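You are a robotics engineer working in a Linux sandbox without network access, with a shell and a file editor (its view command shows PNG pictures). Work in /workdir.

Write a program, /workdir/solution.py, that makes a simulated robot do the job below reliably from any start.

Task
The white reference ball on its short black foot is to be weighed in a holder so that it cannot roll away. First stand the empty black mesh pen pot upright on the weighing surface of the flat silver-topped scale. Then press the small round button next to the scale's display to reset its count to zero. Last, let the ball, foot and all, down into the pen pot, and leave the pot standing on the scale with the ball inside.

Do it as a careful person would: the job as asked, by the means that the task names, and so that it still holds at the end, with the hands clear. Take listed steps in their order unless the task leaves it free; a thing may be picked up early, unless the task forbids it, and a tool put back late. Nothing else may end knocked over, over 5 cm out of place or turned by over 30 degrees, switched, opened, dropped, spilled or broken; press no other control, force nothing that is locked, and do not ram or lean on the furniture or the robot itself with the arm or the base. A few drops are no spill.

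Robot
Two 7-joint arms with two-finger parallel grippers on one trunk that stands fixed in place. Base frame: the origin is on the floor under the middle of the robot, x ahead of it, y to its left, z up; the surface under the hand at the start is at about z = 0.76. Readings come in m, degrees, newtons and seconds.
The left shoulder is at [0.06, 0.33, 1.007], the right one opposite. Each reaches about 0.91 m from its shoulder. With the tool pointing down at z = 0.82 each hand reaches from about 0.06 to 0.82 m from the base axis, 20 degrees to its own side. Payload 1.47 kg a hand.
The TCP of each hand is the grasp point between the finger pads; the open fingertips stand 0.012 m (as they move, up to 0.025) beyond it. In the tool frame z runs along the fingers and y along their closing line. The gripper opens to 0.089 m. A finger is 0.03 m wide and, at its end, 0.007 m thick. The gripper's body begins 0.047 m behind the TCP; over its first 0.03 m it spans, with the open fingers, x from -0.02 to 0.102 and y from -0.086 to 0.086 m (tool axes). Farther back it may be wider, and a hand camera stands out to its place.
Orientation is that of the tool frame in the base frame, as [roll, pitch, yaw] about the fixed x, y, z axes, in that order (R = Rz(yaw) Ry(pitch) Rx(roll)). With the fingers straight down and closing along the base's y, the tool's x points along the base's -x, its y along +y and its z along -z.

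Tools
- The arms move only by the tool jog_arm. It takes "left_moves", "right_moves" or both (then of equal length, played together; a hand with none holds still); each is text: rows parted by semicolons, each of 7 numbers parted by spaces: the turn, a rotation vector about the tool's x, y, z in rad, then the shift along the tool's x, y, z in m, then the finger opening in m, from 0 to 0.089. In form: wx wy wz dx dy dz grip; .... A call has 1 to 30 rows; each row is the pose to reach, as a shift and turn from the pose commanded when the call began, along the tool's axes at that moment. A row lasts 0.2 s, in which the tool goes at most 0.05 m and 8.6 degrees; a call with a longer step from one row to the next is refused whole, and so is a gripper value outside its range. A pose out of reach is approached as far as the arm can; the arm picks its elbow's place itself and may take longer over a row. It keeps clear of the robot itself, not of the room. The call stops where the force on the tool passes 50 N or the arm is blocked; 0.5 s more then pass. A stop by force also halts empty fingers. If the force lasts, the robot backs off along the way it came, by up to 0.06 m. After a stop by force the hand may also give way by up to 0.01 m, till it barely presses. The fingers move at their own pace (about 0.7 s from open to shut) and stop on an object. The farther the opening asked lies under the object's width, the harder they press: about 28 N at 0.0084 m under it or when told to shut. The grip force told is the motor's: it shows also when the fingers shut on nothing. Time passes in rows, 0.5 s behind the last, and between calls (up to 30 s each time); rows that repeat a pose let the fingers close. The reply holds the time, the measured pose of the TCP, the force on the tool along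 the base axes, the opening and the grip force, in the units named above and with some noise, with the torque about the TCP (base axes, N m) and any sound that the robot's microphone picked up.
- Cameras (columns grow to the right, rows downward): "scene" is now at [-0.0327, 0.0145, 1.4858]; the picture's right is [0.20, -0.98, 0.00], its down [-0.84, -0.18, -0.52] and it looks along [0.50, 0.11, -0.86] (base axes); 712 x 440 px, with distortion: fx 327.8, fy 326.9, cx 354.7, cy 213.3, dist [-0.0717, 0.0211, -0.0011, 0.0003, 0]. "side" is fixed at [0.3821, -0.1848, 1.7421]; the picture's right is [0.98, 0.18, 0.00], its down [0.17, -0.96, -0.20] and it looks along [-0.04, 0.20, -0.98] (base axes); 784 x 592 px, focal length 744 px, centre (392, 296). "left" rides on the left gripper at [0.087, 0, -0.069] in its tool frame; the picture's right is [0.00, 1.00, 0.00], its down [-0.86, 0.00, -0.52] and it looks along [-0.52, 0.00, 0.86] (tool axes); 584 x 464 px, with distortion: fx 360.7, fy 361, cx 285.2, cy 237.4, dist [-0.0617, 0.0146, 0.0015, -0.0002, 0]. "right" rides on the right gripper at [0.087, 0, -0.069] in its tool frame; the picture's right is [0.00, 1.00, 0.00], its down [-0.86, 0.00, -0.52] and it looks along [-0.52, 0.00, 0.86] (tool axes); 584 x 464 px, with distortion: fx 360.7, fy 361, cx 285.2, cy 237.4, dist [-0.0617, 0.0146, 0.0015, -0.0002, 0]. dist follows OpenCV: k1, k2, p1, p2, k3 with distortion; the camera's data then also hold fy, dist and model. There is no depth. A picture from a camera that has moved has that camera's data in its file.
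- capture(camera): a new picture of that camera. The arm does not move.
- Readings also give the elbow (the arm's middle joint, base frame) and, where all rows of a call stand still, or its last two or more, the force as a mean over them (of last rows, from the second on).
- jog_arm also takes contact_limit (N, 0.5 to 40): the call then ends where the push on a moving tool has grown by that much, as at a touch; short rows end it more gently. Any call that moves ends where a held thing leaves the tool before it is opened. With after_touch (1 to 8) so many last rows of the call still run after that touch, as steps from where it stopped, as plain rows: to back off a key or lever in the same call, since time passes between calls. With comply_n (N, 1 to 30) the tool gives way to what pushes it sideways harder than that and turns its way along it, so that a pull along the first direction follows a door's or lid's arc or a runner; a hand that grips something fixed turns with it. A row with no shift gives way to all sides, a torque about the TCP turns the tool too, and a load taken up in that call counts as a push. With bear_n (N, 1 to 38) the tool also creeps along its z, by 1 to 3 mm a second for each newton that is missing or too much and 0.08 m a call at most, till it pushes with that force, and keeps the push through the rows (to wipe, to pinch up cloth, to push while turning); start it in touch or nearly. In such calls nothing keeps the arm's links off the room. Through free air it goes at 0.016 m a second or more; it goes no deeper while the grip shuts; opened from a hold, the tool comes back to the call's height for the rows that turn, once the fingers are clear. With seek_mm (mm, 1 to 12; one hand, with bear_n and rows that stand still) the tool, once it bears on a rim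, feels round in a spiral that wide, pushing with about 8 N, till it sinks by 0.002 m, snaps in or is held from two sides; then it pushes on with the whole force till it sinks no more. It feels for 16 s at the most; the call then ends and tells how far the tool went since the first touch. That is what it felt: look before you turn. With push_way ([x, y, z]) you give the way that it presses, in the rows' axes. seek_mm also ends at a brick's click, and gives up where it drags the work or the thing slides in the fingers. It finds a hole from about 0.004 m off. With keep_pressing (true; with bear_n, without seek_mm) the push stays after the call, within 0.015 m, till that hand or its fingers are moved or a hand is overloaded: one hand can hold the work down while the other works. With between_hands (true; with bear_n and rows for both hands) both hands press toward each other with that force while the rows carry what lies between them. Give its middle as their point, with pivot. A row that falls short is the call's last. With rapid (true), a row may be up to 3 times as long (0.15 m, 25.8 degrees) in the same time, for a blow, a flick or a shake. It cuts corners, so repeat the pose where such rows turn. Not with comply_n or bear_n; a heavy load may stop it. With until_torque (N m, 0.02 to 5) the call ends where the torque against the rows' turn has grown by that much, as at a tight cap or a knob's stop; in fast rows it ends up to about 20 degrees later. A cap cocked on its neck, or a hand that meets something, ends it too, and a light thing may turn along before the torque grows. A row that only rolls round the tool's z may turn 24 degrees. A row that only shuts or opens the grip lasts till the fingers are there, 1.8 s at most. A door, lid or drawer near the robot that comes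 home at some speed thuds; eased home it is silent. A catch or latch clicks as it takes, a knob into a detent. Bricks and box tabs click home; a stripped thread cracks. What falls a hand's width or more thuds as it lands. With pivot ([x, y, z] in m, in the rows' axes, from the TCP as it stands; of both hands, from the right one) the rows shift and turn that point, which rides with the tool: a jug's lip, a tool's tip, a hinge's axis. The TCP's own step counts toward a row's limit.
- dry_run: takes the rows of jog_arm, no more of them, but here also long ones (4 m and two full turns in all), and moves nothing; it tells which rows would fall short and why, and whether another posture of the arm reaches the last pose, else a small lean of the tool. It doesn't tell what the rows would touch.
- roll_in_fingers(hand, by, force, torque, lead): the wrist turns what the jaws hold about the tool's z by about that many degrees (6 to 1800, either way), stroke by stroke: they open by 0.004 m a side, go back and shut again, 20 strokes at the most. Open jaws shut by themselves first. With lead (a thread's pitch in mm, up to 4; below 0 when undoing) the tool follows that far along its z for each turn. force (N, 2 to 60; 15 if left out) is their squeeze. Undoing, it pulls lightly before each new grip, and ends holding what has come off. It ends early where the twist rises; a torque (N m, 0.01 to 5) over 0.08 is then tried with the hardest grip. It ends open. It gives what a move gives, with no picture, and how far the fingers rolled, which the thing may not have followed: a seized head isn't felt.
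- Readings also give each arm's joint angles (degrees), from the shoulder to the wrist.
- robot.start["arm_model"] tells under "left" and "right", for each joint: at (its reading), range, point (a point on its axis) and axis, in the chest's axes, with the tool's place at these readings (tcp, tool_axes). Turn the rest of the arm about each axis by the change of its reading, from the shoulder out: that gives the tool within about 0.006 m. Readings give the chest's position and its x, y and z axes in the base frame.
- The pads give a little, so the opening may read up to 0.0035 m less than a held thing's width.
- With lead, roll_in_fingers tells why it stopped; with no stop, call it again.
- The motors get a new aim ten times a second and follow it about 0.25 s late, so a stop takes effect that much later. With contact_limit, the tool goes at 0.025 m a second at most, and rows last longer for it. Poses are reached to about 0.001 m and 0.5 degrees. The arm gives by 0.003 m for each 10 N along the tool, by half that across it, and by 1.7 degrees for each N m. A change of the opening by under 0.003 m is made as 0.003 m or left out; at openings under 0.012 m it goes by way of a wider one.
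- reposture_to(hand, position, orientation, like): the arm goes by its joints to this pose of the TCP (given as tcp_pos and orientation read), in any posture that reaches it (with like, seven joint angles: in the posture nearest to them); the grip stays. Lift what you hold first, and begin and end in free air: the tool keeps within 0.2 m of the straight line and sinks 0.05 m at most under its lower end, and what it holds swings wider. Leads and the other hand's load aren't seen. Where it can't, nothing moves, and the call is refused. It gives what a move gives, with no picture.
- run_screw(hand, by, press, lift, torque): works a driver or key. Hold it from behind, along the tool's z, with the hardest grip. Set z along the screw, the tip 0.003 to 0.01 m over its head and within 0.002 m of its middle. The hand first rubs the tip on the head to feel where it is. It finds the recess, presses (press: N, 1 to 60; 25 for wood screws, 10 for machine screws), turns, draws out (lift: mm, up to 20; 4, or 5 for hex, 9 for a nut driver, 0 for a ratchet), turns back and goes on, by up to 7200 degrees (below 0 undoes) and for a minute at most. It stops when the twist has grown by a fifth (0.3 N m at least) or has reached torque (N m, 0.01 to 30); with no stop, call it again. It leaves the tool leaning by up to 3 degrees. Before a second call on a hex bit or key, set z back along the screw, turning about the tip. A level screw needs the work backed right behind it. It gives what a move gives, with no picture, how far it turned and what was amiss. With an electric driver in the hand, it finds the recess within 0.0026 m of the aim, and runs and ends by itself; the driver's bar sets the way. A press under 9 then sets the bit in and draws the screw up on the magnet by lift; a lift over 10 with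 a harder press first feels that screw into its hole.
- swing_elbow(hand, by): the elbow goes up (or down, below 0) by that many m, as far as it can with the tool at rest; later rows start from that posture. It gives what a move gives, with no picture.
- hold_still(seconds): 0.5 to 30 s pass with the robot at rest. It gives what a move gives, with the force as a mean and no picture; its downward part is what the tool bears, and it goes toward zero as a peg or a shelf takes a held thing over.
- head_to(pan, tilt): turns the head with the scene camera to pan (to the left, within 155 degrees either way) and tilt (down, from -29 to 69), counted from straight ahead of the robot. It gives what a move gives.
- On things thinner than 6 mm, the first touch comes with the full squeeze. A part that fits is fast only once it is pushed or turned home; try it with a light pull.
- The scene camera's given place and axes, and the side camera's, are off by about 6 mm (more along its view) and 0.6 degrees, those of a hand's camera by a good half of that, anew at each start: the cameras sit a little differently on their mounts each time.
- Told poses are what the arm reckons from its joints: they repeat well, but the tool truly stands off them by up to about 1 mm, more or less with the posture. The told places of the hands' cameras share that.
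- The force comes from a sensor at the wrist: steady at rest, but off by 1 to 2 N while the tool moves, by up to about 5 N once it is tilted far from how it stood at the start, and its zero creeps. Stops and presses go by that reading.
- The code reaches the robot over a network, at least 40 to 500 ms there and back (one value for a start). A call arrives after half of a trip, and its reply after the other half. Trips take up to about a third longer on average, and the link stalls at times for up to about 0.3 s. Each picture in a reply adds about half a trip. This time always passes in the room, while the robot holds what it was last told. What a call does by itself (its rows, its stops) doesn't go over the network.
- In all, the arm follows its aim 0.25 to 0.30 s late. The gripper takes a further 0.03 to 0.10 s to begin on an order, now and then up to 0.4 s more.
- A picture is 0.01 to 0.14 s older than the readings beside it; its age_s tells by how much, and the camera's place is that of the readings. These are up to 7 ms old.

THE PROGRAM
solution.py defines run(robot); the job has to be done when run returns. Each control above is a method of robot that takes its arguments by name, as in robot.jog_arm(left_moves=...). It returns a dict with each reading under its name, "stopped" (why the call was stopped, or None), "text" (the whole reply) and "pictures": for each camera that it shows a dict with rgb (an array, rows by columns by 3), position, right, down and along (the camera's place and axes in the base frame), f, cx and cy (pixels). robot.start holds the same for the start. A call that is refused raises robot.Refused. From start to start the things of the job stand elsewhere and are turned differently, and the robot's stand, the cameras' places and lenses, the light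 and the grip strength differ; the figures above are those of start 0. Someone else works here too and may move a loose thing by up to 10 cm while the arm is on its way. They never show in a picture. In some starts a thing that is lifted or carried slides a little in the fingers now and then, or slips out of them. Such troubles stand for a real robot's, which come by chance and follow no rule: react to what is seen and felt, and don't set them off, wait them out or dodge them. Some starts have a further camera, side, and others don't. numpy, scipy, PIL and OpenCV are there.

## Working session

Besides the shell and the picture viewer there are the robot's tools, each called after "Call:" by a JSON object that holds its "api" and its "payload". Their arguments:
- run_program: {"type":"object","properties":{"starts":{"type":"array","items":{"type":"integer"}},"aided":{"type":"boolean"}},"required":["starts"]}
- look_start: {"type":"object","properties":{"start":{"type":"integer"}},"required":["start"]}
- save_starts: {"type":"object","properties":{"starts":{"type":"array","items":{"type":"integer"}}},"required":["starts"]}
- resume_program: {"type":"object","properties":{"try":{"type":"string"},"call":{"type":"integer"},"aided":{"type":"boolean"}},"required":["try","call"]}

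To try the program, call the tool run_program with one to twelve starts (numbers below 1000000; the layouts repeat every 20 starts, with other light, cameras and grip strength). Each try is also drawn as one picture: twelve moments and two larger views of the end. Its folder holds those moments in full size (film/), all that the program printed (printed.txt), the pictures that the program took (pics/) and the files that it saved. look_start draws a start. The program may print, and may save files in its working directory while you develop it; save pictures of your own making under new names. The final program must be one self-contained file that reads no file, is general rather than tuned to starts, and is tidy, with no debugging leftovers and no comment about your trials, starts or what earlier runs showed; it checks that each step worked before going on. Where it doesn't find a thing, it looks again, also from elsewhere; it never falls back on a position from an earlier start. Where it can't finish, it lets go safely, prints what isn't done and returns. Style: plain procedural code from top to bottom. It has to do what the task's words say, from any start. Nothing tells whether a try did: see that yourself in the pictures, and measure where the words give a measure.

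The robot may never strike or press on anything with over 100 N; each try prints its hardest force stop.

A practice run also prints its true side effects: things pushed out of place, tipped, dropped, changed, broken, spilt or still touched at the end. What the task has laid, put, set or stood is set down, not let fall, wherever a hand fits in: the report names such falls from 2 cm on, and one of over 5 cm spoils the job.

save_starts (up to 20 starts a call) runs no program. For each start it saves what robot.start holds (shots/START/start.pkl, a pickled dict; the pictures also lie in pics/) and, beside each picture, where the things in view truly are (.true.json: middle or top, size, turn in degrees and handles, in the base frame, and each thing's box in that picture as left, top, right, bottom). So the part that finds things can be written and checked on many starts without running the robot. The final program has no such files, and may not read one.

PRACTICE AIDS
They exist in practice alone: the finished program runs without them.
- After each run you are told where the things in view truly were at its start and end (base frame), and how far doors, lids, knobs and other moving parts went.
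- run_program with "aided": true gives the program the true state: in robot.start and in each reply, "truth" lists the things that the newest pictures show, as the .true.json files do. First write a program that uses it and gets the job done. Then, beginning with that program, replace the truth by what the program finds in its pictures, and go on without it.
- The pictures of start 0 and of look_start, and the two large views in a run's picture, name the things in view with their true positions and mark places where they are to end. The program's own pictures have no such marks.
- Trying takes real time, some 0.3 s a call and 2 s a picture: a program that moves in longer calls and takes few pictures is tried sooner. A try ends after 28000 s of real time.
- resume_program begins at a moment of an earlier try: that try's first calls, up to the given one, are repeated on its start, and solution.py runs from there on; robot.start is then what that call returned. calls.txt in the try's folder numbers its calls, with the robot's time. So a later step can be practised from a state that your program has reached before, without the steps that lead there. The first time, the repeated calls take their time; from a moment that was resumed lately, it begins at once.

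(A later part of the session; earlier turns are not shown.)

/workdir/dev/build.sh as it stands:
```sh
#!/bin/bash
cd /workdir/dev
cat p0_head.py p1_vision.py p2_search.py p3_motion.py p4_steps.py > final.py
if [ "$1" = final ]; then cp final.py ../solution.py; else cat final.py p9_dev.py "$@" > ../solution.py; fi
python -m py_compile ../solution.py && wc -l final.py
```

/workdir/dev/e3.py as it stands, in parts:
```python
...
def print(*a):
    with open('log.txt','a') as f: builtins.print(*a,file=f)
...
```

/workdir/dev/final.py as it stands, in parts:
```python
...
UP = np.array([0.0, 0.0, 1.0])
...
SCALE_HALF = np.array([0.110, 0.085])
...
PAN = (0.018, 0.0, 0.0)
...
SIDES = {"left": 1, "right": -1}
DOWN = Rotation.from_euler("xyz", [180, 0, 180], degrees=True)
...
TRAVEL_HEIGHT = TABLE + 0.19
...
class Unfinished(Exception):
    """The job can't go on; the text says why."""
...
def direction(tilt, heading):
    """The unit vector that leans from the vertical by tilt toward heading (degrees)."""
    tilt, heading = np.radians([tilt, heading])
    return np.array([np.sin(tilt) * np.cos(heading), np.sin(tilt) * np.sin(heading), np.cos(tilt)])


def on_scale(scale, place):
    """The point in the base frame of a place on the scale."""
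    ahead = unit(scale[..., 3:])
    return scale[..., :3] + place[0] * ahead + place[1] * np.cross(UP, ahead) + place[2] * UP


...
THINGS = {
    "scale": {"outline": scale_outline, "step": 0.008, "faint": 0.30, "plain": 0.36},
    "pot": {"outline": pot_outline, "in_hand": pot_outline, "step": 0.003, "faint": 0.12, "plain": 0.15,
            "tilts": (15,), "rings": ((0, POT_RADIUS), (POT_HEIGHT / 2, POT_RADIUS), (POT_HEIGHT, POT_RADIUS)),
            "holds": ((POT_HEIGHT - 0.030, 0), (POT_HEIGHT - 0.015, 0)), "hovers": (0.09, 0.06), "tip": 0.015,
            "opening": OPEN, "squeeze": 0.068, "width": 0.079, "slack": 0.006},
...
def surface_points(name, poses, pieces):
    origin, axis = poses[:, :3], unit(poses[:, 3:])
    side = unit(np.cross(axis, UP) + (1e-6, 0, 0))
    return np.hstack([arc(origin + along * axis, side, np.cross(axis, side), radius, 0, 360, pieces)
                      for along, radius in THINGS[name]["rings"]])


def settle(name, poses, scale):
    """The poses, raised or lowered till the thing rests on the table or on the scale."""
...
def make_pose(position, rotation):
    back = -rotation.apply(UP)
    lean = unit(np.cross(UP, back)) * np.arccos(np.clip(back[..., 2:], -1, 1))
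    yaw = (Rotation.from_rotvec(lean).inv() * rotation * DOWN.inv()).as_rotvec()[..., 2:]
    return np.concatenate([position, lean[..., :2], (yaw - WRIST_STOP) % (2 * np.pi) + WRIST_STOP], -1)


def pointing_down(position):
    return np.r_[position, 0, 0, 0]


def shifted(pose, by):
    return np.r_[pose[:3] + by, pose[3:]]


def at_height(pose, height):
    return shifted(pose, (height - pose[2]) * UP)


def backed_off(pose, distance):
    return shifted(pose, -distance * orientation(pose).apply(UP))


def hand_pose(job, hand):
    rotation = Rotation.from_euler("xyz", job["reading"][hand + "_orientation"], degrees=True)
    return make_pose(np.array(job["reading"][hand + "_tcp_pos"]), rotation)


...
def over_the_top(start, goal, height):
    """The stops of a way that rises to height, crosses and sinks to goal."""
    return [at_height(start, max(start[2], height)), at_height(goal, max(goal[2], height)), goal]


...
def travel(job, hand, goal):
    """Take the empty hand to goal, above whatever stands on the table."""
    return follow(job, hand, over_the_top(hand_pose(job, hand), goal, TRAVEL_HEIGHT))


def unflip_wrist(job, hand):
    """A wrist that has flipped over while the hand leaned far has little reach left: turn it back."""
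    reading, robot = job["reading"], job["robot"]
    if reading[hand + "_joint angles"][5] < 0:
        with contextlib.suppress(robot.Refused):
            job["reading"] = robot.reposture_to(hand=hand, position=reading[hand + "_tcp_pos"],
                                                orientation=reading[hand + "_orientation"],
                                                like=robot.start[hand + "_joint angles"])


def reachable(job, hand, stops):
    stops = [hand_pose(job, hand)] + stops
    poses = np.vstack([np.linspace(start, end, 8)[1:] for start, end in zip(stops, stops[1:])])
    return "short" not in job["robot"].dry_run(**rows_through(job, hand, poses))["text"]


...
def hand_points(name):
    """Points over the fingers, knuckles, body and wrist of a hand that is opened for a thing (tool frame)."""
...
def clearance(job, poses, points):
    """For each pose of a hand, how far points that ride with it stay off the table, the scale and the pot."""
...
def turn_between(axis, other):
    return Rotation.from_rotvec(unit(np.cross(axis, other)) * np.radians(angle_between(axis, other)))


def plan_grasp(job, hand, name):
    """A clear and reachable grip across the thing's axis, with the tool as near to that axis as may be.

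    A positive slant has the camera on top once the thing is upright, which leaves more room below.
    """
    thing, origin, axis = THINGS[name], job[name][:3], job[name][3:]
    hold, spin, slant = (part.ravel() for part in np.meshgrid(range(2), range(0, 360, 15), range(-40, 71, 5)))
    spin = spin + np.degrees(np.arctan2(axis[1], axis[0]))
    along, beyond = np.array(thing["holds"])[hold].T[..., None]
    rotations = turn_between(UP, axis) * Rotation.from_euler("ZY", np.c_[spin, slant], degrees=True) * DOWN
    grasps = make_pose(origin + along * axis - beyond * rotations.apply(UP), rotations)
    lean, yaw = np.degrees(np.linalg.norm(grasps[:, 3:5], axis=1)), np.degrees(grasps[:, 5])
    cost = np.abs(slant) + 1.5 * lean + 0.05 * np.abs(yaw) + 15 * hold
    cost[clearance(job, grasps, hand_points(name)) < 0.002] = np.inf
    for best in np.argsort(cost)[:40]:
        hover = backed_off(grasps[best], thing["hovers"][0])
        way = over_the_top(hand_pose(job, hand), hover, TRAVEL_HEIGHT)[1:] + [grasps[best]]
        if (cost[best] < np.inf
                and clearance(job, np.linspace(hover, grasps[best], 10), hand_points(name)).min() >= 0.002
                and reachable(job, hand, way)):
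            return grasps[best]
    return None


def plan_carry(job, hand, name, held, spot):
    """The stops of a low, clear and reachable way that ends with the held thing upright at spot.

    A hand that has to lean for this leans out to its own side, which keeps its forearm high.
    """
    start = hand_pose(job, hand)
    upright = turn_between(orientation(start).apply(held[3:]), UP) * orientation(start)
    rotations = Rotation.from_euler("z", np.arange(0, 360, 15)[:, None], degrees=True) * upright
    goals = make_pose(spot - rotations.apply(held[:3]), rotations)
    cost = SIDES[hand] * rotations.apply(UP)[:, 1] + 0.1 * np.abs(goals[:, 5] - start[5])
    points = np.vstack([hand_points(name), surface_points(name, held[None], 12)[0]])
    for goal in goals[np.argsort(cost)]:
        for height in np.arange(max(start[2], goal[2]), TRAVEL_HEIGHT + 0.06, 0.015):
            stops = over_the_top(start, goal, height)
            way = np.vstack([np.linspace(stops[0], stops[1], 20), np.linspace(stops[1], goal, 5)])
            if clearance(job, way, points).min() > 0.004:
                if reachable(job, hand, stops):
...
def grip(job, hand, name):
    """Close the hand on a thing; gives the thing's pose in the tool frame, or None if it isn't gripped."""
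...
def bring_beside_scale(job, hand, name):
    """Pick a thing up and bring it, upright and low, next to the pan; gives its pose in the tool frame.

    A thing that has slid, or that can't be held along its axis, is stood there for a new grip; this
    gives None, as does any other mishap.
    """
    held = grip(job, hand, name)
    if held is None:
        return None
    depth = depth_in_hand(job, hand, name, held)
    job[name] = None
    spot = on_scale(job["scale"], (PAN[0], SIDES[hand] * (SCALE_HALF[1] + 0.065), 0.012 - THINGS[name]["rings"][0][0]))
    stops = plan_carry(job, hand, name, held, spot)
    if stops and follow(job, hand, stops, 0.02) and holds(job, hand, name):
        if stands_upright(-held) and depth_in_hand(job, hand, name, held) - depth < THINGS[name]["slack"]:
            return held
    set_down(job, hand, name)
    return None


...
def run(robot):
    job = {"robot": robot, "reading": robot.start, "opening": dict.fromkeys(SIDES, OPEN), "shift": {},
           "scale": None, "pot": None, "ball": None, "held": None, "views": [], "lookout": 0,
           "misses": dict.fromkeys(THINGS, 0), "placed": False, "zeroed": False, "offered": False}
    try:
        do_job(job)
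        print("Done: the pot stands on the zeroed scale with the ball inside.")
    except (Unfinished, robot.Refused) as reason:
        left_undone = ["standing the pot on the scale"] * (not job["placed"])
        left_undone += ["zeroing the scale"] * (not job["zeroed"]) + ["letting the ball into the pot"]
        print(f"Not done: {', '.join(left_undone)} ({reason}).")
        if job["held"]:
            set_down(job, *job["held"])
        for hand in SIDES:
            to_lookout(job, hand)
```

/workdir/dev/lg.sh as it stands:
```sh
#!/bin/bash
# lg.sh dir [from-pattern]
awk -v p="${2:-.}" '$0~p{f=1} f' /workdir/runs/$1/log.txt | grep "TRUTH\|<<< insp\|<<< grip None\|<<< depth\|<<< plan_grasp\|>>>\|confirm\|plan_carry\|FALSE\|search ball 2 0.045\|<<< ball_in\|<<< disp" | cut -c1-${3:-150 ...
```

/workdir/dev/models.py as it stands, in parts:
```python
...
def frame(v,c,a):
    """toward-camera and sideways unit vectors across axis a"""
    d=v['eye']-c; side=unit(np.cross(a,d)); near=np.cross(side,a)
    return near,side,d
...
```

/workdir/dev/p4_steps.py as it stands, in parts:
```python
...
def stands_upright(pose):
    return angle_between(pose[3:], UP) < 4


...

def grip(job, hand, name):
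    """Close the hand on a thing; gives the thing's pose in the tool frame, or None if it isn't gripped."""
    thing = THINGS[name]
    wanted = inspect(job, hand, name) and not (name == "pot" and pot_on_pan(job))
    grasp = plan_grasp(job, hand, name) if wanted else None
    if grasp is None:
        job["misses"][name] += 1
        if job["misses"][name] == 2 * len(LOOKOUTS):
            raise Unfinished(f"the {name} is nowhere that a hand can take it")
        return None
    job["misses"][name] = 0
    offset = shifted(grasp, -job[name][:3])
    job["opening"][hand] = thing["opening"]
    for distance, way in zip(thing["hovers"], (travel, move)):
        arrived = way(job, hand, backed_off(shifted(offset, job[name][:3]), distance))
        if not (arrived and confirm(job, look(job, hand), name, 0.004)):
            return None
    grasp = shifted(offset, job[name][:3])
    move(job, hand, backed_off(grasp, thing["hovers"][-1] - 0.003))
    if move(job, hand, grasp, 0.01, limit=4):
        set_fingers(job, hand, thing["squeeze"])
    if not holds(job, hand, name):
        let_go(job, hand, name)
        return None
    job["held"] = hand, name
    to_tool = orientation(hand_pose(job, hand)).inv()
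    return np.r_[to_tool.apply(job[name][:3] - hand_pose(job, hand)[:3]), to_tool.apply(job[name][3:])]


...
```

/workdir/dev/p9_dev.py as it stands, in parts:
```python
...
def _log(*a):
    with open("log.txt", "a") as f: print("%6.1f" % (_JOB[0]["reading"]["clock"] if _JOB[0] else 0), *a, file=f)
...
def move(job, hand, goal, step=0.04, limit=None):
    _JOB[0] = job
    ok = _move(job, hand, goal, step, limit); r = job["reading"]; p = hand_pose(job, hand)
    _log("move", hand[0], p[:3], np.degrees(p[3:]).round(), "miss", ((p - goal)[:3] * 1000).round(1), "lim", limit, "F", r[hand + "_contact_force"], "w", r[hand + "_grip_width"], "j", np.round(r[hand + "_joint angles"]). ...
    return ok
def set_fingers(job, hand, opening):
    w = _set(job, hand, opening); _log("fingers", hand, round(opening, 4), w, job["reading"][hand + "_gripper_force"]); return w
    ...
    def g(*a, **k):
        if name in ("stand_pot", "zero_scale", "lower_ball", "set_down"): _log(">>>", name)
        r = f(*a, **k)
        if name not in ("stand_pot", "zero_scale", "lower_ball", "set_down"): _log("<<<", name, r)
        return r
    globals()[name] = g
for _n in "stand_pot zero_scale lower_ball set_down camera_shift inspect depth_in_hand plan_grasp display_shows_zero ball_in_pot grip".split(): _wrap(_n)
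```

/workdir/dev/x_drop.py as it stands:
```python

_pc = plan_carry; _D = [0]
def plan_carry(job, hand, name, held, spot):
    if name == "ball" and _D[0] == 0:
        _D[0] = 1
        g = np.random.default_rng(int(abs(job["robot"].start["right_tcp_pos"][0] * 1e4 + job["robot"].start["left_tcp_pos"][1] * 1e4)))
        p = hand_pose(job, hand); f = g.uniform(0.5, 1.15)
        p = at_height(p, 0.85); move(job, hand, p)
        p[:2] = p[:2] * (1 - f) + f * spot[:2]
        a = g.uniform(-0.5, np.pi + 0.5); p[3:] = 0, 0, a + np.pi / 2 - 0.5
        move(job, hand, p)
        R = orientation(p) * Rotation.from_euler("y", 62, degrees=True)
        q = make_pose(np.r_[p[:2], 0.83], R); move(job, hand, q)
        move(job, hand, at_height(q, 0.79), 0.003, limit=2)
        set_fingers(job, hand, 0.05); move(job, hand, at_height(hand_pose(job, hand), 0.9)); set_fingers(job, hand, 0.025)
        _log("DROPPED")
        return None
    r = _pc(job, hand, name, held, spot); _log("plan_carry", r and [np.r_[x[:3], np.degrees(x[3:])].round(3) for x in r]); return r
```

```bash
cd /workdir/dev; python - <<'E'
def sub(f,a,b):
    s=open(f).read(); assert s.count(a)==1,(f,a,s.count(a)); open(f,'w').write(s.replace(a,b))
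s=open('p3_motion.py').read()
i=s.index('def unflip_wrist'); j=s.index('def reachable')
s=s[:i]+'''def keep_posture(job, hand):
    """Elbow and wrist drift as the hand turns and leans, which costs reach: bring back their first posture."""
    reading = job["reading"]
    first = job["posture"].setdefault(hand, reading[hand + "_joint angles"])
    if np.abs(np.subtract(reading[hand + "_joint angles"], first)).max() > 55:
        with contextlib.suppress(job["robot"].Refused):
            job["reading"] = job["robot"].reposture_to(hand=hand, position=reading[hand + "_tcp_pos"],
                                                       orientation=reading[hand + "_orientation"], like=first)


'''+s[j:]
i=s.index('def plan_grasp')
s=s[:i]+'''def plan_grasp(job, hand, name):
    """A clear and reachable grip across the thing's axis, with the tool as near to that axis as may be.

    The slant is the angle between the two; a positive one has the camera on top once the thing is
    upright. The hand leans as little as it can, and rather toward the robot, where the table is free.
    """
    thing, origin, axis = THINGS[name], job[name][:3], job[name][3:]
    hold, spin, slant = (part.ravel() for part in np.meshgrid(range(2), range(0, 360, 15), range(-120, 121, 5)))
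    spin = spin + np.degrees(np.arctan2(axis[1], axis[0]))
    along, beyond = np.array(thing["holds"])[hold].T[..., None]
    rotations = turn_between(UP, axis) * Rotation.from_euler("ZY", np.c_[spin, slant], degrees=True) * DOWN
    grasps = make_pose(origin + along * axis - beyond * rotations.apply(UP), rotations)
    lean, yaw = np.degrees(np.linalg.norm(grasps[:, 3:5], axis=1)), np.degrees(grasps[:, 5])
    cost = np.abs(slant) + 30 * ~can_raise(slant) + 0.05 * np.abs(yaw) + 15 * hold
    cost += 3 * lean - 85 * rotations.apply(UP) @ job["scale"][3:]
    cost[(lean > 50) | (clearance(job, grasps, hand_points(name)) < 0.002)] = np.inf
    for best in np.argsort(cost)[:40]:
        hover = backed_off(grasps[best], thing["hovers"][0])
        way = over_the_top(hand_pose(job, hand), hover, TRAVEL_HEIGHT)[1:] + [grasps[best]]
        if (cost[best] < np.inf
                and clearance(job, np.linspace(hover, grasps[best], 10), hand_points(name)).min() >= 0.002
                and reachable(job, hand, way)):
            return grasps[best]
    return None


def plan_carry(job, hand, name, held, spot):
    """The stops of a low, clear and reachable way that ends with the held thing just above spot.

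    The thing ends upright if its grip allows, the hand leaning out to its own side, which keeps the
    forearm high. Otherwise it ends with its top toward the robot, ready for a better grip.
    """
    start = hand_pose(job, hand)
    rotation, cargo = orientation(start), surface_points(name, held[None], 12)[0]
    if can_raise(np.degrees(np.arctan2(held[3], -held[5]))):
        rotation = turn_between(rotation.apply(held[3:]), UP) * rotation
    rotations = Rotation.from_euler("z", np.arange(0, 360, 15)[:, None], degrees=True) * rotation
    origin = spot + UP * rotation.apply(held[:3] - cargo)[:, 2].max()
    goals = make_pose(origin - rotations.apply(held[:3]), rotations)
    cost = SIDES[hand] * rotations.apply(UP)[:, 1] + rotations.apply(held[3:]) @ job["scale"][3:]
    points = np.vstack([hand_points(name), cargo])
    for goal in goals[np.argsort(cost + 0.1 * np.abs(goals[:, 5] - start[5]))]:
        for height in np.arange(max(start[2], goal[2]), TRAVEL_HEIGHT + 0.06, 0.015):
            stops = over_the_top(start, goal, height)
            way = np.vstack([np.linspace(stops[0], stops[1], 20), np.linspace(stops[1], goal, 5)])
            if clearance(job, way, points).min() > 0.004:
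                if reachable(job, hand, stops):
                    return stops
                break
    return None
'''
s=s.replace('''def plan_grasp(job, hand, name):''','''def can_raise(slant):
    """Whether a thing gripped at this slant can be stood upright with the hand clear of the table."""
    return (slant > -43) & (slant < 73)


def plan_grasp(job, hand, name):''')
open('p3_motion.py','w').write(s)
sub('p4_steps.py',"unflip_wrist(job, hand)","keep_posture(job, hand)")
sub('p4_steps.py',"(PAN[0], SIDES[hand] * (SCALE_HALF[1] + 0.065), 0.012 - THINGS[name][\"rings\"][0][0]))","(PAN[0], SIDES[hand] * (SCALE_HALF[1] + 0.065), 0.012))")
sub('p4_steps.py','''"shift": {},
''','''"shift": {},
           "posture": {},
''')
sub('p4_steps.py','''    """Pick a thing up and bring it, upright and low, next to the pan; gives its pose in the tool frame.

    A thing that has slid, or that can't be held along its axis, is stood there for a new grip; this
''','''    """Pick a thing up and bring it, low over the table, next to the pan; gives its pose in the tool frame.

    A thing that has slid, or that isn't held along its axis, is set down there for a new grip; this
''')
E
cat >> p9_dev.py <<'E'
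_kp = keep_posture
def keep_posture(job, hand):
    a = job["reading"][hand + "_joint angles"]; _kp(job, hand); b = job["reading"][hand + "_joint angles"]
    if a != b: _log("REPOSTURE", hand, a, b, job["reading"]["stopped"])
E
sed -i 's/TRUTH\\|/TRUTH\\|REPOST\\|/' lg.sh
./build.sh x_drop.py
cat > t.py <<'E'
exec(open('final.py').read())
import time
np.set_printoptions(precision=3,suppress=True,linewidth=200)
reachable=lambda *a:True
def rd(p): 
    return {'left_tcp_pos':list(p[:3]),'left_orientation':list(orientation(p).as_euler('xyz',degrees=True))}
scale=np.array([.57,-.05,.778,1,0,0]); pot=np.array([.588,-.05,.778,0,0,1])
rng=np.random.default_rng(0)
for pos in((.573,.09),(.55,.06),(.62,.066),(.575,.187),(.45,.2)):
  for h in range(0,360,45):
    for tilt in(92,):
        b=settle('ball',np.r_[pos,.8,direction(tilt,h)][None],scale)[0]
        if b[2]>.778: print(pos,h,'on scale edge'); continue
        job=dict(scale=scale,pot=pot,ball=b,reading=rd(pointing_down([.5,.1,.96])),opening={'left':.05})
        t=time.time(); g=plan_grasp(job,'left','ball'); t=time.time()-t
        if g is None: print(pos,h,None); continue
        job['reading']=rd(g); R=orientation(g).inv(); held=np.r_[R.apply(b[:3]-g[:3]),R.apply(b[3:])]
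        st=plan_carry(job,'left','ball',held,on_scale(scale,(PAN[0],.15,.012)))
        e=st and st[-1]
        print(pos,h,'slant %.0f'%np.degrees(np.arctan2(held[3],-held[5])),np.degrees(g[3:]).round(),'->',st and (st[0][2].round(3),e[:3],np.degrees(e[3:]).round(),orientation(e).apply(held[3:]).round(2)),'%.1fs'%t)
E
python t.py
```

```text
870 final.py
(0.573, 0.09) 0 slant -90 [0. 2. 0.] -> (np.float64(0.835), array([0.587, 0.1  , 0.82 ]), array([ -1.,  -2., 165.]), array([-0.97,  0.26, -0.03])) 0.3s
(0.573, 0.09) 45 slant -90 [-1.  1. 45.] -> (np.float64(0.835), array([0.587, 0.1  , 0.82 ]), array([ -1.,  -2., 165.]), array([-0.97,  0.26, -0.03])) 0.2s
(0.573, 0.09) 90 slant 90 [ -2.  -0. 270.] -> (np.float64(0.835), array([0.587, 0.1  , 0.82 ]), array([-0., -2., -0.]), array([-1.  ,  0.  , -0.03])) 0.2s
(0.573, 0.09) 135 slant 70 [-16. -16. -45.] -> (np.float64(0.84), array([0.588, 0.115, 0.84 ]), array([-70.,   0.,  90.]), array([ 0., -0.,  1.])) 0.2s
(0.573, 0.09) 180 slant 70 [  0. -22.  -0.] -> (np.float64(0.84), array([0.588, 0.115, 0.84 ]), array([-70.,   0.,  90.]), array([ 0., -0.,  1.])) 0.2s
(0.573, 0.09) 225 slant 70 [ 16. -16.  45.] -> (np.float64(0.87), array([0.588, 0.115, 0.84 ]), array([-70.,  -0.,  90.]), array([ 0., -0.,  1.])) 0.2s
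(0.573, 0.09) 270 slant -90 [  2.  -0. 270.] -> (np.float64(0.82), array([0.587, 0.1  , 0.82 ]), array([ -0.,  -2., 180.]), array([-1.  ,  0.  , -0.03])) 0.2s
(0.573, 0.09) 315 slant -90 [  1.   1. -45.] -> (np.float64(0.835), array([0.587, 0.1  , 0.82 ]), array([ -1.,  -2., 165.]), array([-0.97,  0.26, -0.03])) 0.2s
(0.55, 0.06) 0 None
(0.55, 0.06) 45 on scale edge
(0.55, 0.06) 90 on scale edge
(0.55, 0.06) 135 on scale edge
(0.55, 0.06) 180 None
(0.55, 0.06) 225 None
(0.55, 0.06) 270 slant -90 [  2.  -0. 270.] -> (np.float64(0.82), array([0.587, 0.1  , 0.82 ]), array([ -0.,  -2., 180.]), array([-1.  ,  0.  , -0.03])) 0.2s
(0.55, 0.06) 315 None
(0.62, 0.066) 0 None
(0.62, 0.066) 45 on scale edge
(0.62, 0.066) 90 on scale edge
(0.62, 0.066) 135 on scale edge
(0.62, 0.066) 180 None
(0.62, 0.066) 225 None
(0.62, 0.066) 270 slant -90 [  2.  -0. 270.] -> (np.float64(0.82), array([0.587, 0.1  , 0.82 ]), array([ -0.,  -2., 180.]), array([-1.  ,  0.  , -0.03])) 0.2s
(0.62, 0.066) 315 None
(0.575, 0.187) 0 slant -90 [0. 2. 0.] -> (np.float64(0.82), array([0.587, 0.1  , 0.82 ]), array([ -1.,  -2., 165.]), array([-0.97,  0.26, -0.03])) 0.2s
(0.575, 0.187) 45 slant -90 [-1.  1. 45.] -> (np.float64(0.82), array([0.587, 0.1  , 0.82 ]), array([ -1.,  -2., 165.]), array([-0.97,  0.26, -0.03])) 0.3s
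(0.575, 0.187) 90 slant -90 [-2. -0. 90.] -> (np.float64(0.82), array([0.587, 0.1  , 0.82 ]), array([ -1.,  -2., 165.]), array([-0.97,  0.26, -0.03])) 0.2s
(0.575, 0.187) 135 slant 70 [-16. -16. -45.] -> (np.float64(0.84), array([0.588, 0.115, 0.84 ]), array([-70.,   0.,  90.]), array([ 0., -0.,  1.])) 0.2s
(0.575, 0.187) 180 slant 70 [  0. -22.  -0.] -> (np.float64(0.84), array([0.588, 0.115, 0.84 ]), array([-70.,   0.,  90.]), array([ 0., -0.,  1.])) 0.2s
(0.575, 0.187) 225 slant 70 [ 16. -16.  45.] -> (np.float64(0.84), array([0.588, 0.115, 0.84 ]), array([-70.,  -0.,  90.]), array([ 0., -0.,  1.])) 0.2s
(0.575, 0.187) 270 slant 90 [ 2.  0. 90.] -> (np.float64(0.82), array([0.587, 0.1  , 0.82 ]), array([ 0., -2., -0.]), array([-1.  ,  0.  , -0.03])) 0.2s
(0.575, 0.187) 315 slant -90 [  1.   1. -45.] -> (np.float64(0.82), array([0.587, 0.1  , 0.82 ]), array([ -1.,  -2., 165.]), array([-0.97,  0.26, -0.03])) 0.2s
(0.45, 0.2) 0 slant -90 [0. 2. 0.] -> (np.float64(0.82), array([0.587, 0.1  , 0.82 ]), array([ -1.,  -2., 165.]), array([-0.97,  0.26, -0.03])) 0.2s
(0.45, 0.2) 45 slant -90 [-1.  1. 45.] -> (np.float64(0.82), array([0.587, 0.1  , 0.82 ]), array([ -1.,  -2., 165.]), array([-0.97,  0.26, -0.03])) 0.3s
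(0.45, 0.2) 90 slant -90 [-2. -0. 90.] -> (np.float64(0.82), array([0.587, 0.1  , 0.82 ]), array([ -1.,  -2., 165.]), array([-0.97,  0.26, -0.03])) 0.3s
(0.45, 0.2) 135 slant 70 [-16. -16. -45.] -> (np.float64(0.84), array([0.588, 0.115, 0.84 ]), array([-70.,   0.,  90.]), array([ 0., -0.,  1.])) 0.2s
(0.45, 0.2) 180 slant 70 [  0. -22.  -0.] -> (np.float64(0.84), array([0.588, 0.115, 0.84 ]), array([-70.,   0.,  90.]), array([ 0., -0.,  1.])) 0.3s
(0.45, 0.2) 225 slant 70 [ 16. -16.  45.] -> (np.float64(0.84), array([0.588, 0.115, 0.84 ]), array([-70.,  -0.,  90.]), array([ 0., -0.,  1.])) 0.3s
(0.45, 0.2) 270 slant 90 [ 2.  0. 90.] -> (np.float64(0.82), array([0.587, 0.1  , 0.82 ]), array([ 0., -2., -0.]), array([-1.  ,  0.  , -0.03])) 0.3s
(0.45, 0.2) 315 slant -90 [  1.   1. -45.] -> (np.float64(0.82), array([0.587, 0.1  , 0.82 ]), array([ -1.,  -2., 165.]), array([-0.97,  0.26, -0.03])) 0.3s
```

```bash
cd /workdir/dev; cat > t.py <<'E'
import sys
src=open('final.py').read()
if len(sys.argv)>2: src=src.replace("range(0, 360, 15), range(-120, 121, 5)","range(0, 360, %s), range(-120, 121, 5)"%sys.argv[2])
exec(src)
import time
np.set_printoptions(precision=3,suppress=True,linewidth=200)
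reachable=lambda *a:True
THINGS['ball']['opening']=float(sys.argv[1])
def rd(p): 
    return {'left_tcp_pos':list(p[:3]),'left_orientation':list(orientation(p).as_euler('xyz',degrees=True))}
scale=np.array([.57,-.05,.778,1,0,0]); pot=np.array([.588,-.05,.778,0,0,1])
print(sys.argv[1:])
for d in(16,20,24,28,32,36,40):
  o=[]
  for h in range(180,361,15):
        b=settle('ball',np.r_[.58,.035+d/1000,.8,direction(92,h)][None],scale)[0]
        if b[2]>.778: o.append('   e'); continue
        job=dict(scale=scale,pot=pot,ball=b,reading=rd(pointing_down([.5,.1,.96])),opening={'left':.05})
        g=plan_grasp(job,'left','ball')
        o.append('   -' if g is None else '%4.0f'%np.degrees(np.linalg.norm(g[3:5])))
  print(d,*o)
E
(python t.py 0.05; python t.py 0.04) > /tmp/a.txt & (python t.py 0.038 5) > /tmp/b.txt; wait; cat /tmp/a.txt /tmp/b.txt
```

```text
['0.05']
16    -    -    -    -    -    -    -    -    -    -    -    -    -
20    -    -    -    -    -    -    2    -    -    -    -    -    -
24    -    -    -    -    -    -    2    -    -    -    -    -    -
28    -    -    -    -    -    2    2    2    -    -    -    -    -
32    -    -    -    -    2    2    2    2    2    -    -    -    -
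36   22    -    -    2    2    2    2    2    2    2    -    -    2
40   22   22   22    2    2    2    2    2    2    2    2    2    2
['0.04']
16    -    -    -    -    -    -    -    -    -    -    -    -    -
20    -    -    -    -    -    -    2    -    -    -    -    -    -
24    -    -    -    -    -    2    2    2    -    -    -    -    -
28    -    -    -    -    -    2    2    2    -    -    -    -    -
32   22    -    -    -    2    2    2    2    2    -    -    -    2
36   22   22   22    2    2    2    2    2    2    2    2    2    2
40   22   22   22    2    2    2    2    2    2    2    2    2    2
['0.038', '5']
16    -    -    -    -    -    -    -    -    -    -    -    -    -
20    -    -    -    -    -    -    2    -    -    -    -    -    -
24    -    -    -    -    -    2    2    2    -    -    -    -    -
28    -    -    -    -    -    2    2    2    -    -    -    -    -
32   22    2    -    2    2    2    2    2    2    2    -    2    2
36   22   22   22    2    2    2    2    2    2    2    2    2    2
40   22   22   22    2    2    2    2    2    2    2    2    2    2
```

```bash
cd /workdir/dev; python - <<'E'
def sub(f,a,b):
    s=open(f).read(); assert s.count(a)==1,(f,a,s.count(a)); open(f,'w').write(s.replace(a,b))
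sub('p4_steps.py','''def grip(job, hand, name):''','''def rake_ball(job, hand):
    """Draw a fallen ball away from the scale or the pot, where it leaves the fingers no room."""
    outward = np.array([0, SIDES[hand], 0])
    job["opening"][hand] = THINGS["ball"]["opening"]
    for rise in np.arange(0.02, 0.03, 0.001):
        start = np.r_[job["ball"][:3] + 0.007 * outward + rise * UP, -0.2 * SIDES[hand], 0, 0]
        way = np.array([shifted(start, 0.03 * UP), start, shifted(start, 0.055 * outward)])
        if clearance(job, way, hand_points("ball")).min() > 0.003:
            if travel(job, hand, way[0]) and move(job, hand, way[1], 0.01, limit=3):
                move(job, hand, way[2], 0.004, limit=4)
            return


def grip(job, hand, name):''')
sub('p4_steps.py','''            raise Unfinished(f"the {name} is nowhere that a hand can take it")
''','''            raise Unfinished(f"the {name} is nowhere that a hand can take it")
        if wanted and name == "ball" and not stands_upright(job["ball"]):
            rake_ball(job, hand)
''')
sub('p9_dev.py','ball_in_pot grip".split()','ball_in_pot grip rake_ball".split()')
E
sed -i 's/REPOST\\|/REPOST\\|rake\\|/' lg.sh
cat > x_drop.py <<'E'

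_pc = plan_carry; _D = [0]
def plan_carry(job, hand, name, held, spot):
    if name == "ball" and _D[0] == 0:
        _D[0] = 1
        g = np.random.default_rng(int(abs(job["robot"].start["right_tcp_pos"][0] * 1e4 + job["robot"].start["left_tcp_pos"][1] * 1e4)))
        p = hand_pose(job, hand)
        p = at_height(p, 0.85); move(job, hand, p)
        p[:2] = on_scale(job["scale"], (g.uniform(-0.04, 0.06), 0.085 + g.uniform(0.045, 0.06), 0))[:2]
        a = g.uniform(np.pi * 1.1, np.pi * 1.9); p[3:] = 0, 0, 0
        move(job, hand, p)
        p[2] = 0.828
        move(job, hand, p)
        # tip the ball over with its top toward heading a
        p[3:5] = 0.55 * np.array([-np.sin(a), np.cos(a)]) * np.array([0.45, 1])
        move(job, hand, p)
        set_fingers(job, hand, 0.089); move(job, hand, at_height(hand_pose(job, hand), 0.9)); set_fingers(job, hand, 0.025)
        _log("DROPPED")
        return None
    r = _pc(job, hand, name, held, spot); _log("plan_carry", r and [np.r_[x[:3], np.degrees(x[3:])].round(3) for x in r[:2]]); return r
E
cat > x_drop.py <<'E'

_pc = plan_carry; _D = [0]
def plan_carry(job, hand, name, held, spot):
    if name == "ball" and _D[0] == 0:
        _D[0] = 1
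        g = np.random.default_rng(int(abs(job["robot"].start["right_tcp_pos"][0] * 1e4 + job["robot"].start["left_tcp_pos"][1] * 1e4)))
        p = hand_pose(job, hand)
        p = at_height(p, 0.85); move(job, hand, p)
        a = g.uniform(np.pi * 1.12, np.pi * 1.88); u = np.array([np.cos(a), np.sin(a), 0])
        p[:2] = on_scale(job["scale"], (g.uniform(-0.04, 0.03), 0.085 + 0.022 + 0.06 * abs(u[1]), 0))[:2]
        move(job, hand, p)
        p[2] = 0.821; move(job, hand, p); set_fingers(job, hand, 0.05)
        b = p.copy(); p[2] = 0.88; move(job, hand, p); set_fingers(job, hand, 0)
        p[:3] -= 0.04 * u; move(job, hand, p); p[2] = 0.828; move(job, hand, p)
        p[:3] += 0.04 * u; move(job, hand, p, 0.03); p[2] = 0.9; move(job, hand, p)
        _log("DROPPED", np.degrees(a))
        return None
    r = _pc(job, hand, name, held, spot); _log("plan_carry", r and [np.r_[x[:3], np.degrees(x[3:])].round(3) for x in r[:2]]); return r
E
./build.sh x_drop.py
```

```text
885 final.py
```

Call:
{"api": "run_program", "payload": {"starts": [33,34,36,38], "aided": true}}

```text
start 33: the program ran to its end; ended at 192 s after 111 calls; force stops 0; side effects: none; picture: runs/016_start33/film.png
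truly, at the start (base frame, m): pen pot middle [0.584, -0.208, 0.809], turned -78.0 degrees; bench scale pan top [0.588, -0.05, 0.778], turned -90.0 degrees; bench scale tare button middle [0.484, -0.105, 0.779], slid to -0.0 (shut 0.0, open 0.002); reference sphere middle [0.497, 0.159, 0.789], turned -121.0 degrees; bench scale middle [0.57, -0.05, 0.769], turned -90.0 degrees
truly, at the end (base frame, m): pen pot middle [0.589, -0.052, 0.827], turned -78.0 degrees; bench scale pan top [0.588, -0.05, 0.778], turned -90.0 degrees; bench scale tare button middle [0.484, -0.105, 0.779], slid to -0.0 (shut 0.0, open 0.002); reference sphere middle [0.588, -0.056, 0.811], turned -104.0 degrees; bench scale middle [0.57, -0.05, 0.769], turned -90.0 degrees
truly, parts that move: bench scale tare button slides from 0 (shut) to 2 (open) mm: -0 at the start, -0 to 1.5 on the way, -0 at the end; scan button slides from 0 (shut) to 3 (open) mm: -0 at the start, -0 to -0 on the way, -0 at the end
Done: the pot stands on the zeroed scale with the ball inside.

start 34: the program ran to its end; ended at 179 s after 111 calls; force stops 0; side effects: none; picture: runs/016_start34/film.png
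truly, at the start (base frame, m): pen pot middle [0.414, -0.241, 0.809], turned -64.0 degrees; bench scale pan top [0.538, 0.0, 0.778], turned -90.0 degrees; bench scale tare button middle [0.434, -0.055, 0.779], slid to -0.0 (shut 0.0, open 0.002); reference sphere middle [0.376, 0.167, 0.789], turned -56.0 degrees; bench scale middle [0.52, 0.0, 0.769], turned -90.0 degrees
truly, at the end (base frame, m): pen pot middle [0.538, 0.001, 0.827], turned -68.0 degrees; bench scale pan top [0.538, 0.0, 0.778], turned -90.0 degrees; bench scale tare button middle [0.434, -0.055, 0.779], slid to -0.0 (shut 0.0, open 0.002); reference sphere middle [0.54, 0.001, 0.811], turned -57.0 degrees; bench scale middle [0.52, 0.0, 0.769], turned -90.0 degrees
truly, parts that move: bench scale tare button slides from 0 (shut) to 2 (open) mm: -0 at the start, -0 to 1.6 on the way, -0 at the end; scan button slides from 0 (shut) to 3 (open) mm: -0 at the start, -0 to -0 on the way, -0 at the end
Done: the pot stands on the zeroed scale with the ball inside.

start 36: the program ran to its end; ended at 177 s after 111 calls; force stops 0; side effects: none; picture: runs/016_start36/film.png
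truly, at the start (base frame, m): pen pot middle [0.59, -0.33, 0.809], turned 126.0 degrees; bench scale pan top [0.588, -0.05, 0.778], turned -90.0 degrees; bench scale tare button middle [0.484, -0.105, 0.779], slid to -0.0 (shut 0.0, open 0.002); reference sphere middle [0.506, 0.079, 0.789], turned -38.0 degrees; bench scale middle [0.57, -0.05, 0.769], turned -90.0 degrees
truly, at the end (base frame, m): pen pot middle [0.586, -0.048, 0.827], turned 126.0 degrees; bench scale pan top [0.588, -0.05, 0.778], turned -90.0 degrees; bench scale tare button middle [0.484, -0.105, 0.779], slid to -0.0 (shut 0.0, open 0.002); reference sphere middle [0.585, -0.049, 0.811], turned -33.0 degrees; bench scale middle [0.57, -0.05, 0.769], turned -90.0 degrees
truly, parts that move: bench scale tare button slides from 0 (shut) to 2 (open) mm: -0 at the start, -0 to 1.6 on the way, -0 at the end; scan button slides from 0 (shut) to 3 (open) mm: -0 at the start, -0 to -0 on the way, -0 at the end
Done: the pot stands on the zeroed scale with the ball inside.

start 38: the program ran to its end; ended at 168 s after 113 calls; force stops 0; side effects: none; picture: runs/016_start38/film.png
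truly, at the start (base frame, m): pen pot middle [0.443, -0.165, 0.809], turned 168.0 degrees; bench scale pan top [0.588, 0.05, 0.778], turned -90.0 degrees; bench scale tare button middle [0.484, -0.005, 0.779], slid to -0.0 (shut 0.0, open 0.002); reference sphere middle [0.544, 0.195, 0.789], turned 88.0 degrees; bench scale middle [0.57, 0.05, 0.769], turned -90.0 degrees
truly, at the end (base frame, m): pen pot middle [0.586, 0.048, 0.827], turned 167.0 degrees; bench scale pan top [0.588, 0.05, 0.778], turned -90.0 degrees; bench scale tare button middle [0.484, -0.005, 0.779], slid to -0.0 (shut 0.0, open 0.002); reference sphere middle [0.585, 0.047, 0.811], turned 85.0 degrees; bench scale middle [0.57, 0.05, 0.769], turned -90.0 degrees
truly, parts that move: bench scale tare button slides from 0 (shut) to 2 (open) mm: -0 at the start, -0 to 1.5 on the way, -0 at the end; scan button slides from 0 (shut) to 3 (open) mm: -0 at the start, -0 to -0 on the way, -0 at the end
Done: the pot stands on the zeroed scale with the ball inside.
```

```bash
cd /workdir; grep -B14 DROPPED runs/016_start33/log.txt | cut -c1-170; for s in 33 34 36 38; do echo == $s; ./dev/lg.sh 016_start$s DROPPED 200 | head -4; grep REPOST runs/016_start$s/log.txt; done; grep -i "turn\|tilt" runs/016_start33/log.txt | grep TRUTH | tail -4
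```

```text
 108.4 fingers left 0.027 0.0291 18.1
 108.4 <<< grip [-0.0006  0.0006  0.0155  0.      0.     -1.    ]
 108.4 look 21 depth_in_hand left
 108.4 <<< depth_in_hand -0.0004999999999999935
 110.0 move l [0.4951 0.1577 0.8497] [-0. -0.  0.] miss [-0.4  0.1 -0.3] lim None F [0.2, 0.4, -1.2] w 0.0291 j [  30    9   -8  127    2   44 -160] 
 111.7 move l [0.5947 0.0956 0.8501] [-0. -0.  0.] miss [ 0.5 -0.   0.1] lim None F [-0.1, 0.4, -1.5] w 0.0291 j [  31   29   -8   98    5   54 -160] 
 112.7 move l [0.5944 0.0956 0.8223] [-0. -0.  0.] miss [ 0.2 -0.   1.3] lim None F [0.9, -0.2, -1.0] w 0.0291 j [  30   31   -8   99    5   50 -160] 
 114.2 fingers left 0.05 0.0504 0.0
 115.5 move l [0.5935 0.0959 0.8789] [-0. -0.  0.] miss [-0.7  0.3 -1.1] lim None F [-0.3, 0.1, -0.4] w 0.0504 j [  30   26   -7   97    4   57 -159] 
 117.2 fingers left 0 0.0 20.9
 118.5 move l [0.6224 0.1239 0.8802] [-0. -0.  0.] miss [-0.7  0.7  0.2] lim None F [0.2, 0.1, 0.0] w 0.0 j [  26   30   -8   92    4   59 -163] 
 119.8 move l [0.6239 0.123  0.8289] [-0. -0.  0.] miss [ 0.8 -0.2  0.9] lim None F [0.1, 0.0, 0.4] w 0.0 j [  27   34   -9   94    6   53 -164] 
 121.1 move l [0.5946 0.0957 0.8275] [-0. -0.  0.] miss [ 0.4  0.1 -0.5] lim None F [0.6, 0.3, 0.4] w 0.0 j [  30   31   -8   99    5   50 -160] 
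 122.5 move l [0.5939 0.0953 0.8996] [-0. -0.  0.] miss [-0.3 -0.3 -0.4] lim None F [0.2, 0.1, 0.1] w 0.0 j [  30   25   -7   95    4   60 -159] 
 122.5 DROPPED 223.62814513266065
== 33
 122.5 >>> set_down
 128.5    TRUTH reference sphere [0.58, 0.074, 0.789] tilt 0
 128.5 >>> lower_ball
 142.7 <<< inspect True
== 34
 116.2 >>> set_down
 121.5    TRUTH reference sphere [0.523, 0.138, 0.789] tilt 0
 121.5 >>> lower_ball
 133.9 <<< inspect True
== 36
 112.8 >>> set_down
 119.2    TRUTH reference sphere [0.597, 0.076, 0.789] tilt 0
 119.2 >>> lower_ball
 132.2 <<< inspect True
== 38
 106.7 >>> set_down
 111.5    TRUTH reference sphere [0.557, 0.184, 0.789] tilt 0
 111.5 >>> lower_ball
 125.1 <<< inspect True
 128.5    TRUTH reference sphere [0.58, 0.074, 0.789] tilt 0
 159.4    TRUTH reference sphere [0.592, 0.096, 0.82] tilt 0
 163.4    TRUTH reference sphere [0.59, -0.051, 0.923] tilt 0
 177.1    TRUTH reference sphere [0.588, -0.056, 0.811] tilt 0
```

```bash
cd /workdir/dev; cat > x_drop.py <<'E'

_pc = plan_carry; _D = [0]
def plan_carry(job, hand, name, held, spot):
    if name == "ball" and _D[0] == 0:
        _D[0] = 1
        g = np.random.default_rng(int(abs(job["robot"].start["right_tcp_pos"][0] * 1e4 + job["robot"].start["left_tcp_pos"][1] * 1e4)))
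        p = hand_pose(job, hand)
        p = at_height(p, 0.85); move(job, hand, p)
        p[:2] = spot[:2] + (-0.03, 0.01)
        a = g.uniform(-0.5, np.pi + 0.5); p[3:] = 0, 0, a + np.pi / 2 - 0.5
        move(job, hand, p)
        R = orientation(p) * Rotation.from_euler("y", 62, degrees=True)
        q = make_pose(np.r_[p[:2], 0.83], R); move(job, hand, q)
        move(job, hand, at_height(q, 0.79), 0.003, limit=2)
        set_fingers(job, hand, 0.05); move(job, hand, at_height(hand_pose(job, hand), 0.9)); set_fingers(job, hand, 0.025)
        _log("DROPPED")
        return None
    r = _pc(job, hand, name, held, spot); _log("plan_carry", r and [np.r_[x[:3], np.degrees(x[3:])].round(3) for x in r[:2]]); return r
E
cat > x_wedge.py <<'E'

_insp = inspect; _W = [0]
def inspect(job, hand, name):
    r = _insp(job, hand, name)
    if r and name == "ball" and not stands_upright(job["ball"]) and _W[0] == 0:
        _W[0] = 1
        job["opening"][hand] = 0.05
        start = np.r_[job["ball"][:3] + (0, 0.003, 0.032), -0.15, 0, 0]
        start[2] = 0.8045
        travel(job, hand, shifted(start, 0.03 * UP)); move(job, hand, start, 0.01, limit=3)
        goal = start.copy(); goal[1] = job["scale"][1] + 0.085 + 0.016
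        move(job, hand, goal, 0.004, limit=2)
        _log("WEDGED")
        return False
    return r
E
./build.sh x_drop.py x_wedge.py
```

```text
885 final.py
```

Call:
{"api": "run_program", "payload": {"starts": [33,34,36,38], "aided": true}}

```text
start 33: the program ran to its end; ended at 389 s after 176 calls; force stops 0; side effects: none; picture: runs/017_start33/film.png
truly, at the start (base frame, m): pen pot middle [0.584, -0.208, 0.809], turned -78.0 degrees; bench scale pan top [0.588, -0.05, 0.778], turned -90.0 degrees; bench scale tare button middle [0.484, -0.105, 0.779], slid to -0.0 (shut 0.0, open 0.002); reference sphere middle [0.497, 0.159, 0.789], turned -121.0 degrees; bench scale middle [0.57, -0.05, 0.769], turned -90.0 degrees
truly, at the end (base frame, m): pen pot middle [0.59, -0.052, 0.827], turned -77.0 degrees; bench scale pan top [0.588, -0.05, 0.778], turned -90.0 degrees; bench scale tare button middle [0.484, -0.105, 0.779], slid to -0.0 (shut 0.0, open 0.002); reference sphere middle [0.59, -0.053, 0.811], turned 146.0 degrees; bench scale middle [0.57, -0.05, 0.769], turned -90.0 degrees
truly, parts that move: bench scale tare button slides from 0 (shut) to 2 (open) mm: -0 at the start, -0 to 1.5 on the way, -0 at the end; scan button slides from 0 (shut) to 3 (open) mm: -0 at the start, -0 to -0 on the way, -0 at the end
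Done: the pot stands on the zeroed scale with the ball inside.

start 34: the program ran to its end; ended at 353 s after 176 calls; force stops 0; side effects: none; picture: runs/017_start34/film.png
truly, at the start (base frame, m): pen pot middle [0.414, -0.241, 0.809], turned -64.0 degrees; bench scale pan top [0.538, 0.0, 0.778], turned -90.0 degrees; bench scale tare button middle [0.434, -0.055, 0.779], slid to -0.0 (shut 0.0, open 0.002); reference sphere middle [0.376, 0.167, 0.789], turned -56.0 degrees; bench scale middle [0.52, 0.0, 0.769], turned -90.0 degrees
truly, at the end (base frame, m): pen pot middle [0.54, -0.003, 0.827], turned -63.0 degrees; bench scale pan top [0.538, 0.0, 0.778], turned -90.0 degrees; bench scale tare button middle [0.434, -0.055, 0.779], slid to -0.0 (shut 0.0, open 0.002); reference sphere middle [0.542, -0.003, 0.811], turned -177.0 degrees; bench scale middle [0.52, 0.0, 0.769], turned -90.0 degrees
truly, parts that move: bench scale tare button slides from 0 (shut) to 2 (open) mm: -0 at the start, -0 to 1.5 on the way, -0 at the end; scan button slides from 0 (shut) to 3 (open) mm: -0 at the start, -0 to -0 on the way, -0 at the end
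Done: the pot stands on the zeroed scale with the ball inside.

start 36: the program ran to its end; ended at 472 s after 241 calls; force stops 0; side effects: none; picture: runs/017_start36/film.png
truly, at the start (base frame, m): pen pot middle [0.59, -0.33, 0.809], turned 126.0 degrees; bench scale pan top [0.588, -0.05, 0.778], turned -90.0 degrees; bench scale tare button middle [0.484, -0.105, 0.779], slid to -0.0 (shut 0.0, open 0.002); reference sphere middle [0.506, 0.079, 0.789], turned -38.0 degrees; bench scale middle [0.57, -0.05, 0.769], turned -90.0 degrees
truly, at the end (base frame, m): pen pot middle [0.59, -0.053, 0.827], turned 128.0 degrees; bench scale pan top [0.588, -0.05, 0.778], turned -90.0 degrees; bench scale tare button middle [0.484, -0.105, 0.779], slid to -0.0 (shut 0.0, open 0.002); reference sphere middle [0.59, -0.05, 0.811], turned -161.0 degrees; bench scale middle [0.57, -0.05, 0.769], turned -90.0 degrees
truly, parts that move: bench scale tare button slides from 0 (shut) to 2 (open) mm: -0 at the start, -0 to 1.5 on the way, -0 at the end; scan button slides from 0 (shut) to 3 (open) mm: -0 at the start, -0 to -0 on the way, -0 at the end
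Done: the pot stands on the zeroed scale with the ball inside.

start 38: the program ran to its end; ended at 196 s after 137 calls; force stops 0; side effects: none; picture: runs/017_start38/film.png
truly, at the start (base frame, m): pen pot middle [0.443, -0.165, 0.809], turned 168.0 degrees; bench scale pan top [0.588, 0.05, 0.778], turned -90.0 degrees; bench scale tare button middle [0.484, -0.005, 0.779], slid to -0.0 (shut 0.0, open 0.002); reference sphere middle [0.544, 0.195, 0.789], turned 88.0 degrees; bench scale middle [0.57, 0.05, 0.769], turned -90.0 degrees
truly, at the end (base frame, m): pen pot middle [0.588, 0.047, 0.827], turned 168.0 degrees; bench scale pan top [0.588, 0.05, 0.778], turned -90.0 degrees; bench scale tare button middle [0.484, -0.005, 0.779], slid to -0.0 (shut 0.0, open 0.002); reference sphere middle [0.592, 0.046, 0.811], turned 78.0 degrees; bench scale middle [0.57, 0.05, 0.769], turned -90.0 degrees
truly, parts that move: bench scale tare button slides from 0 (shut) to 2 (open) mm: -0 at the start, -0 to 1.5 on the way, -0 at the end; scan button slides from 0 (shut) to 3 (open) mm: -0 at the start, -0 to -0 on the way, -0 at the end
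Done: the pot stands on the zeroed scale with the ball inside.
```

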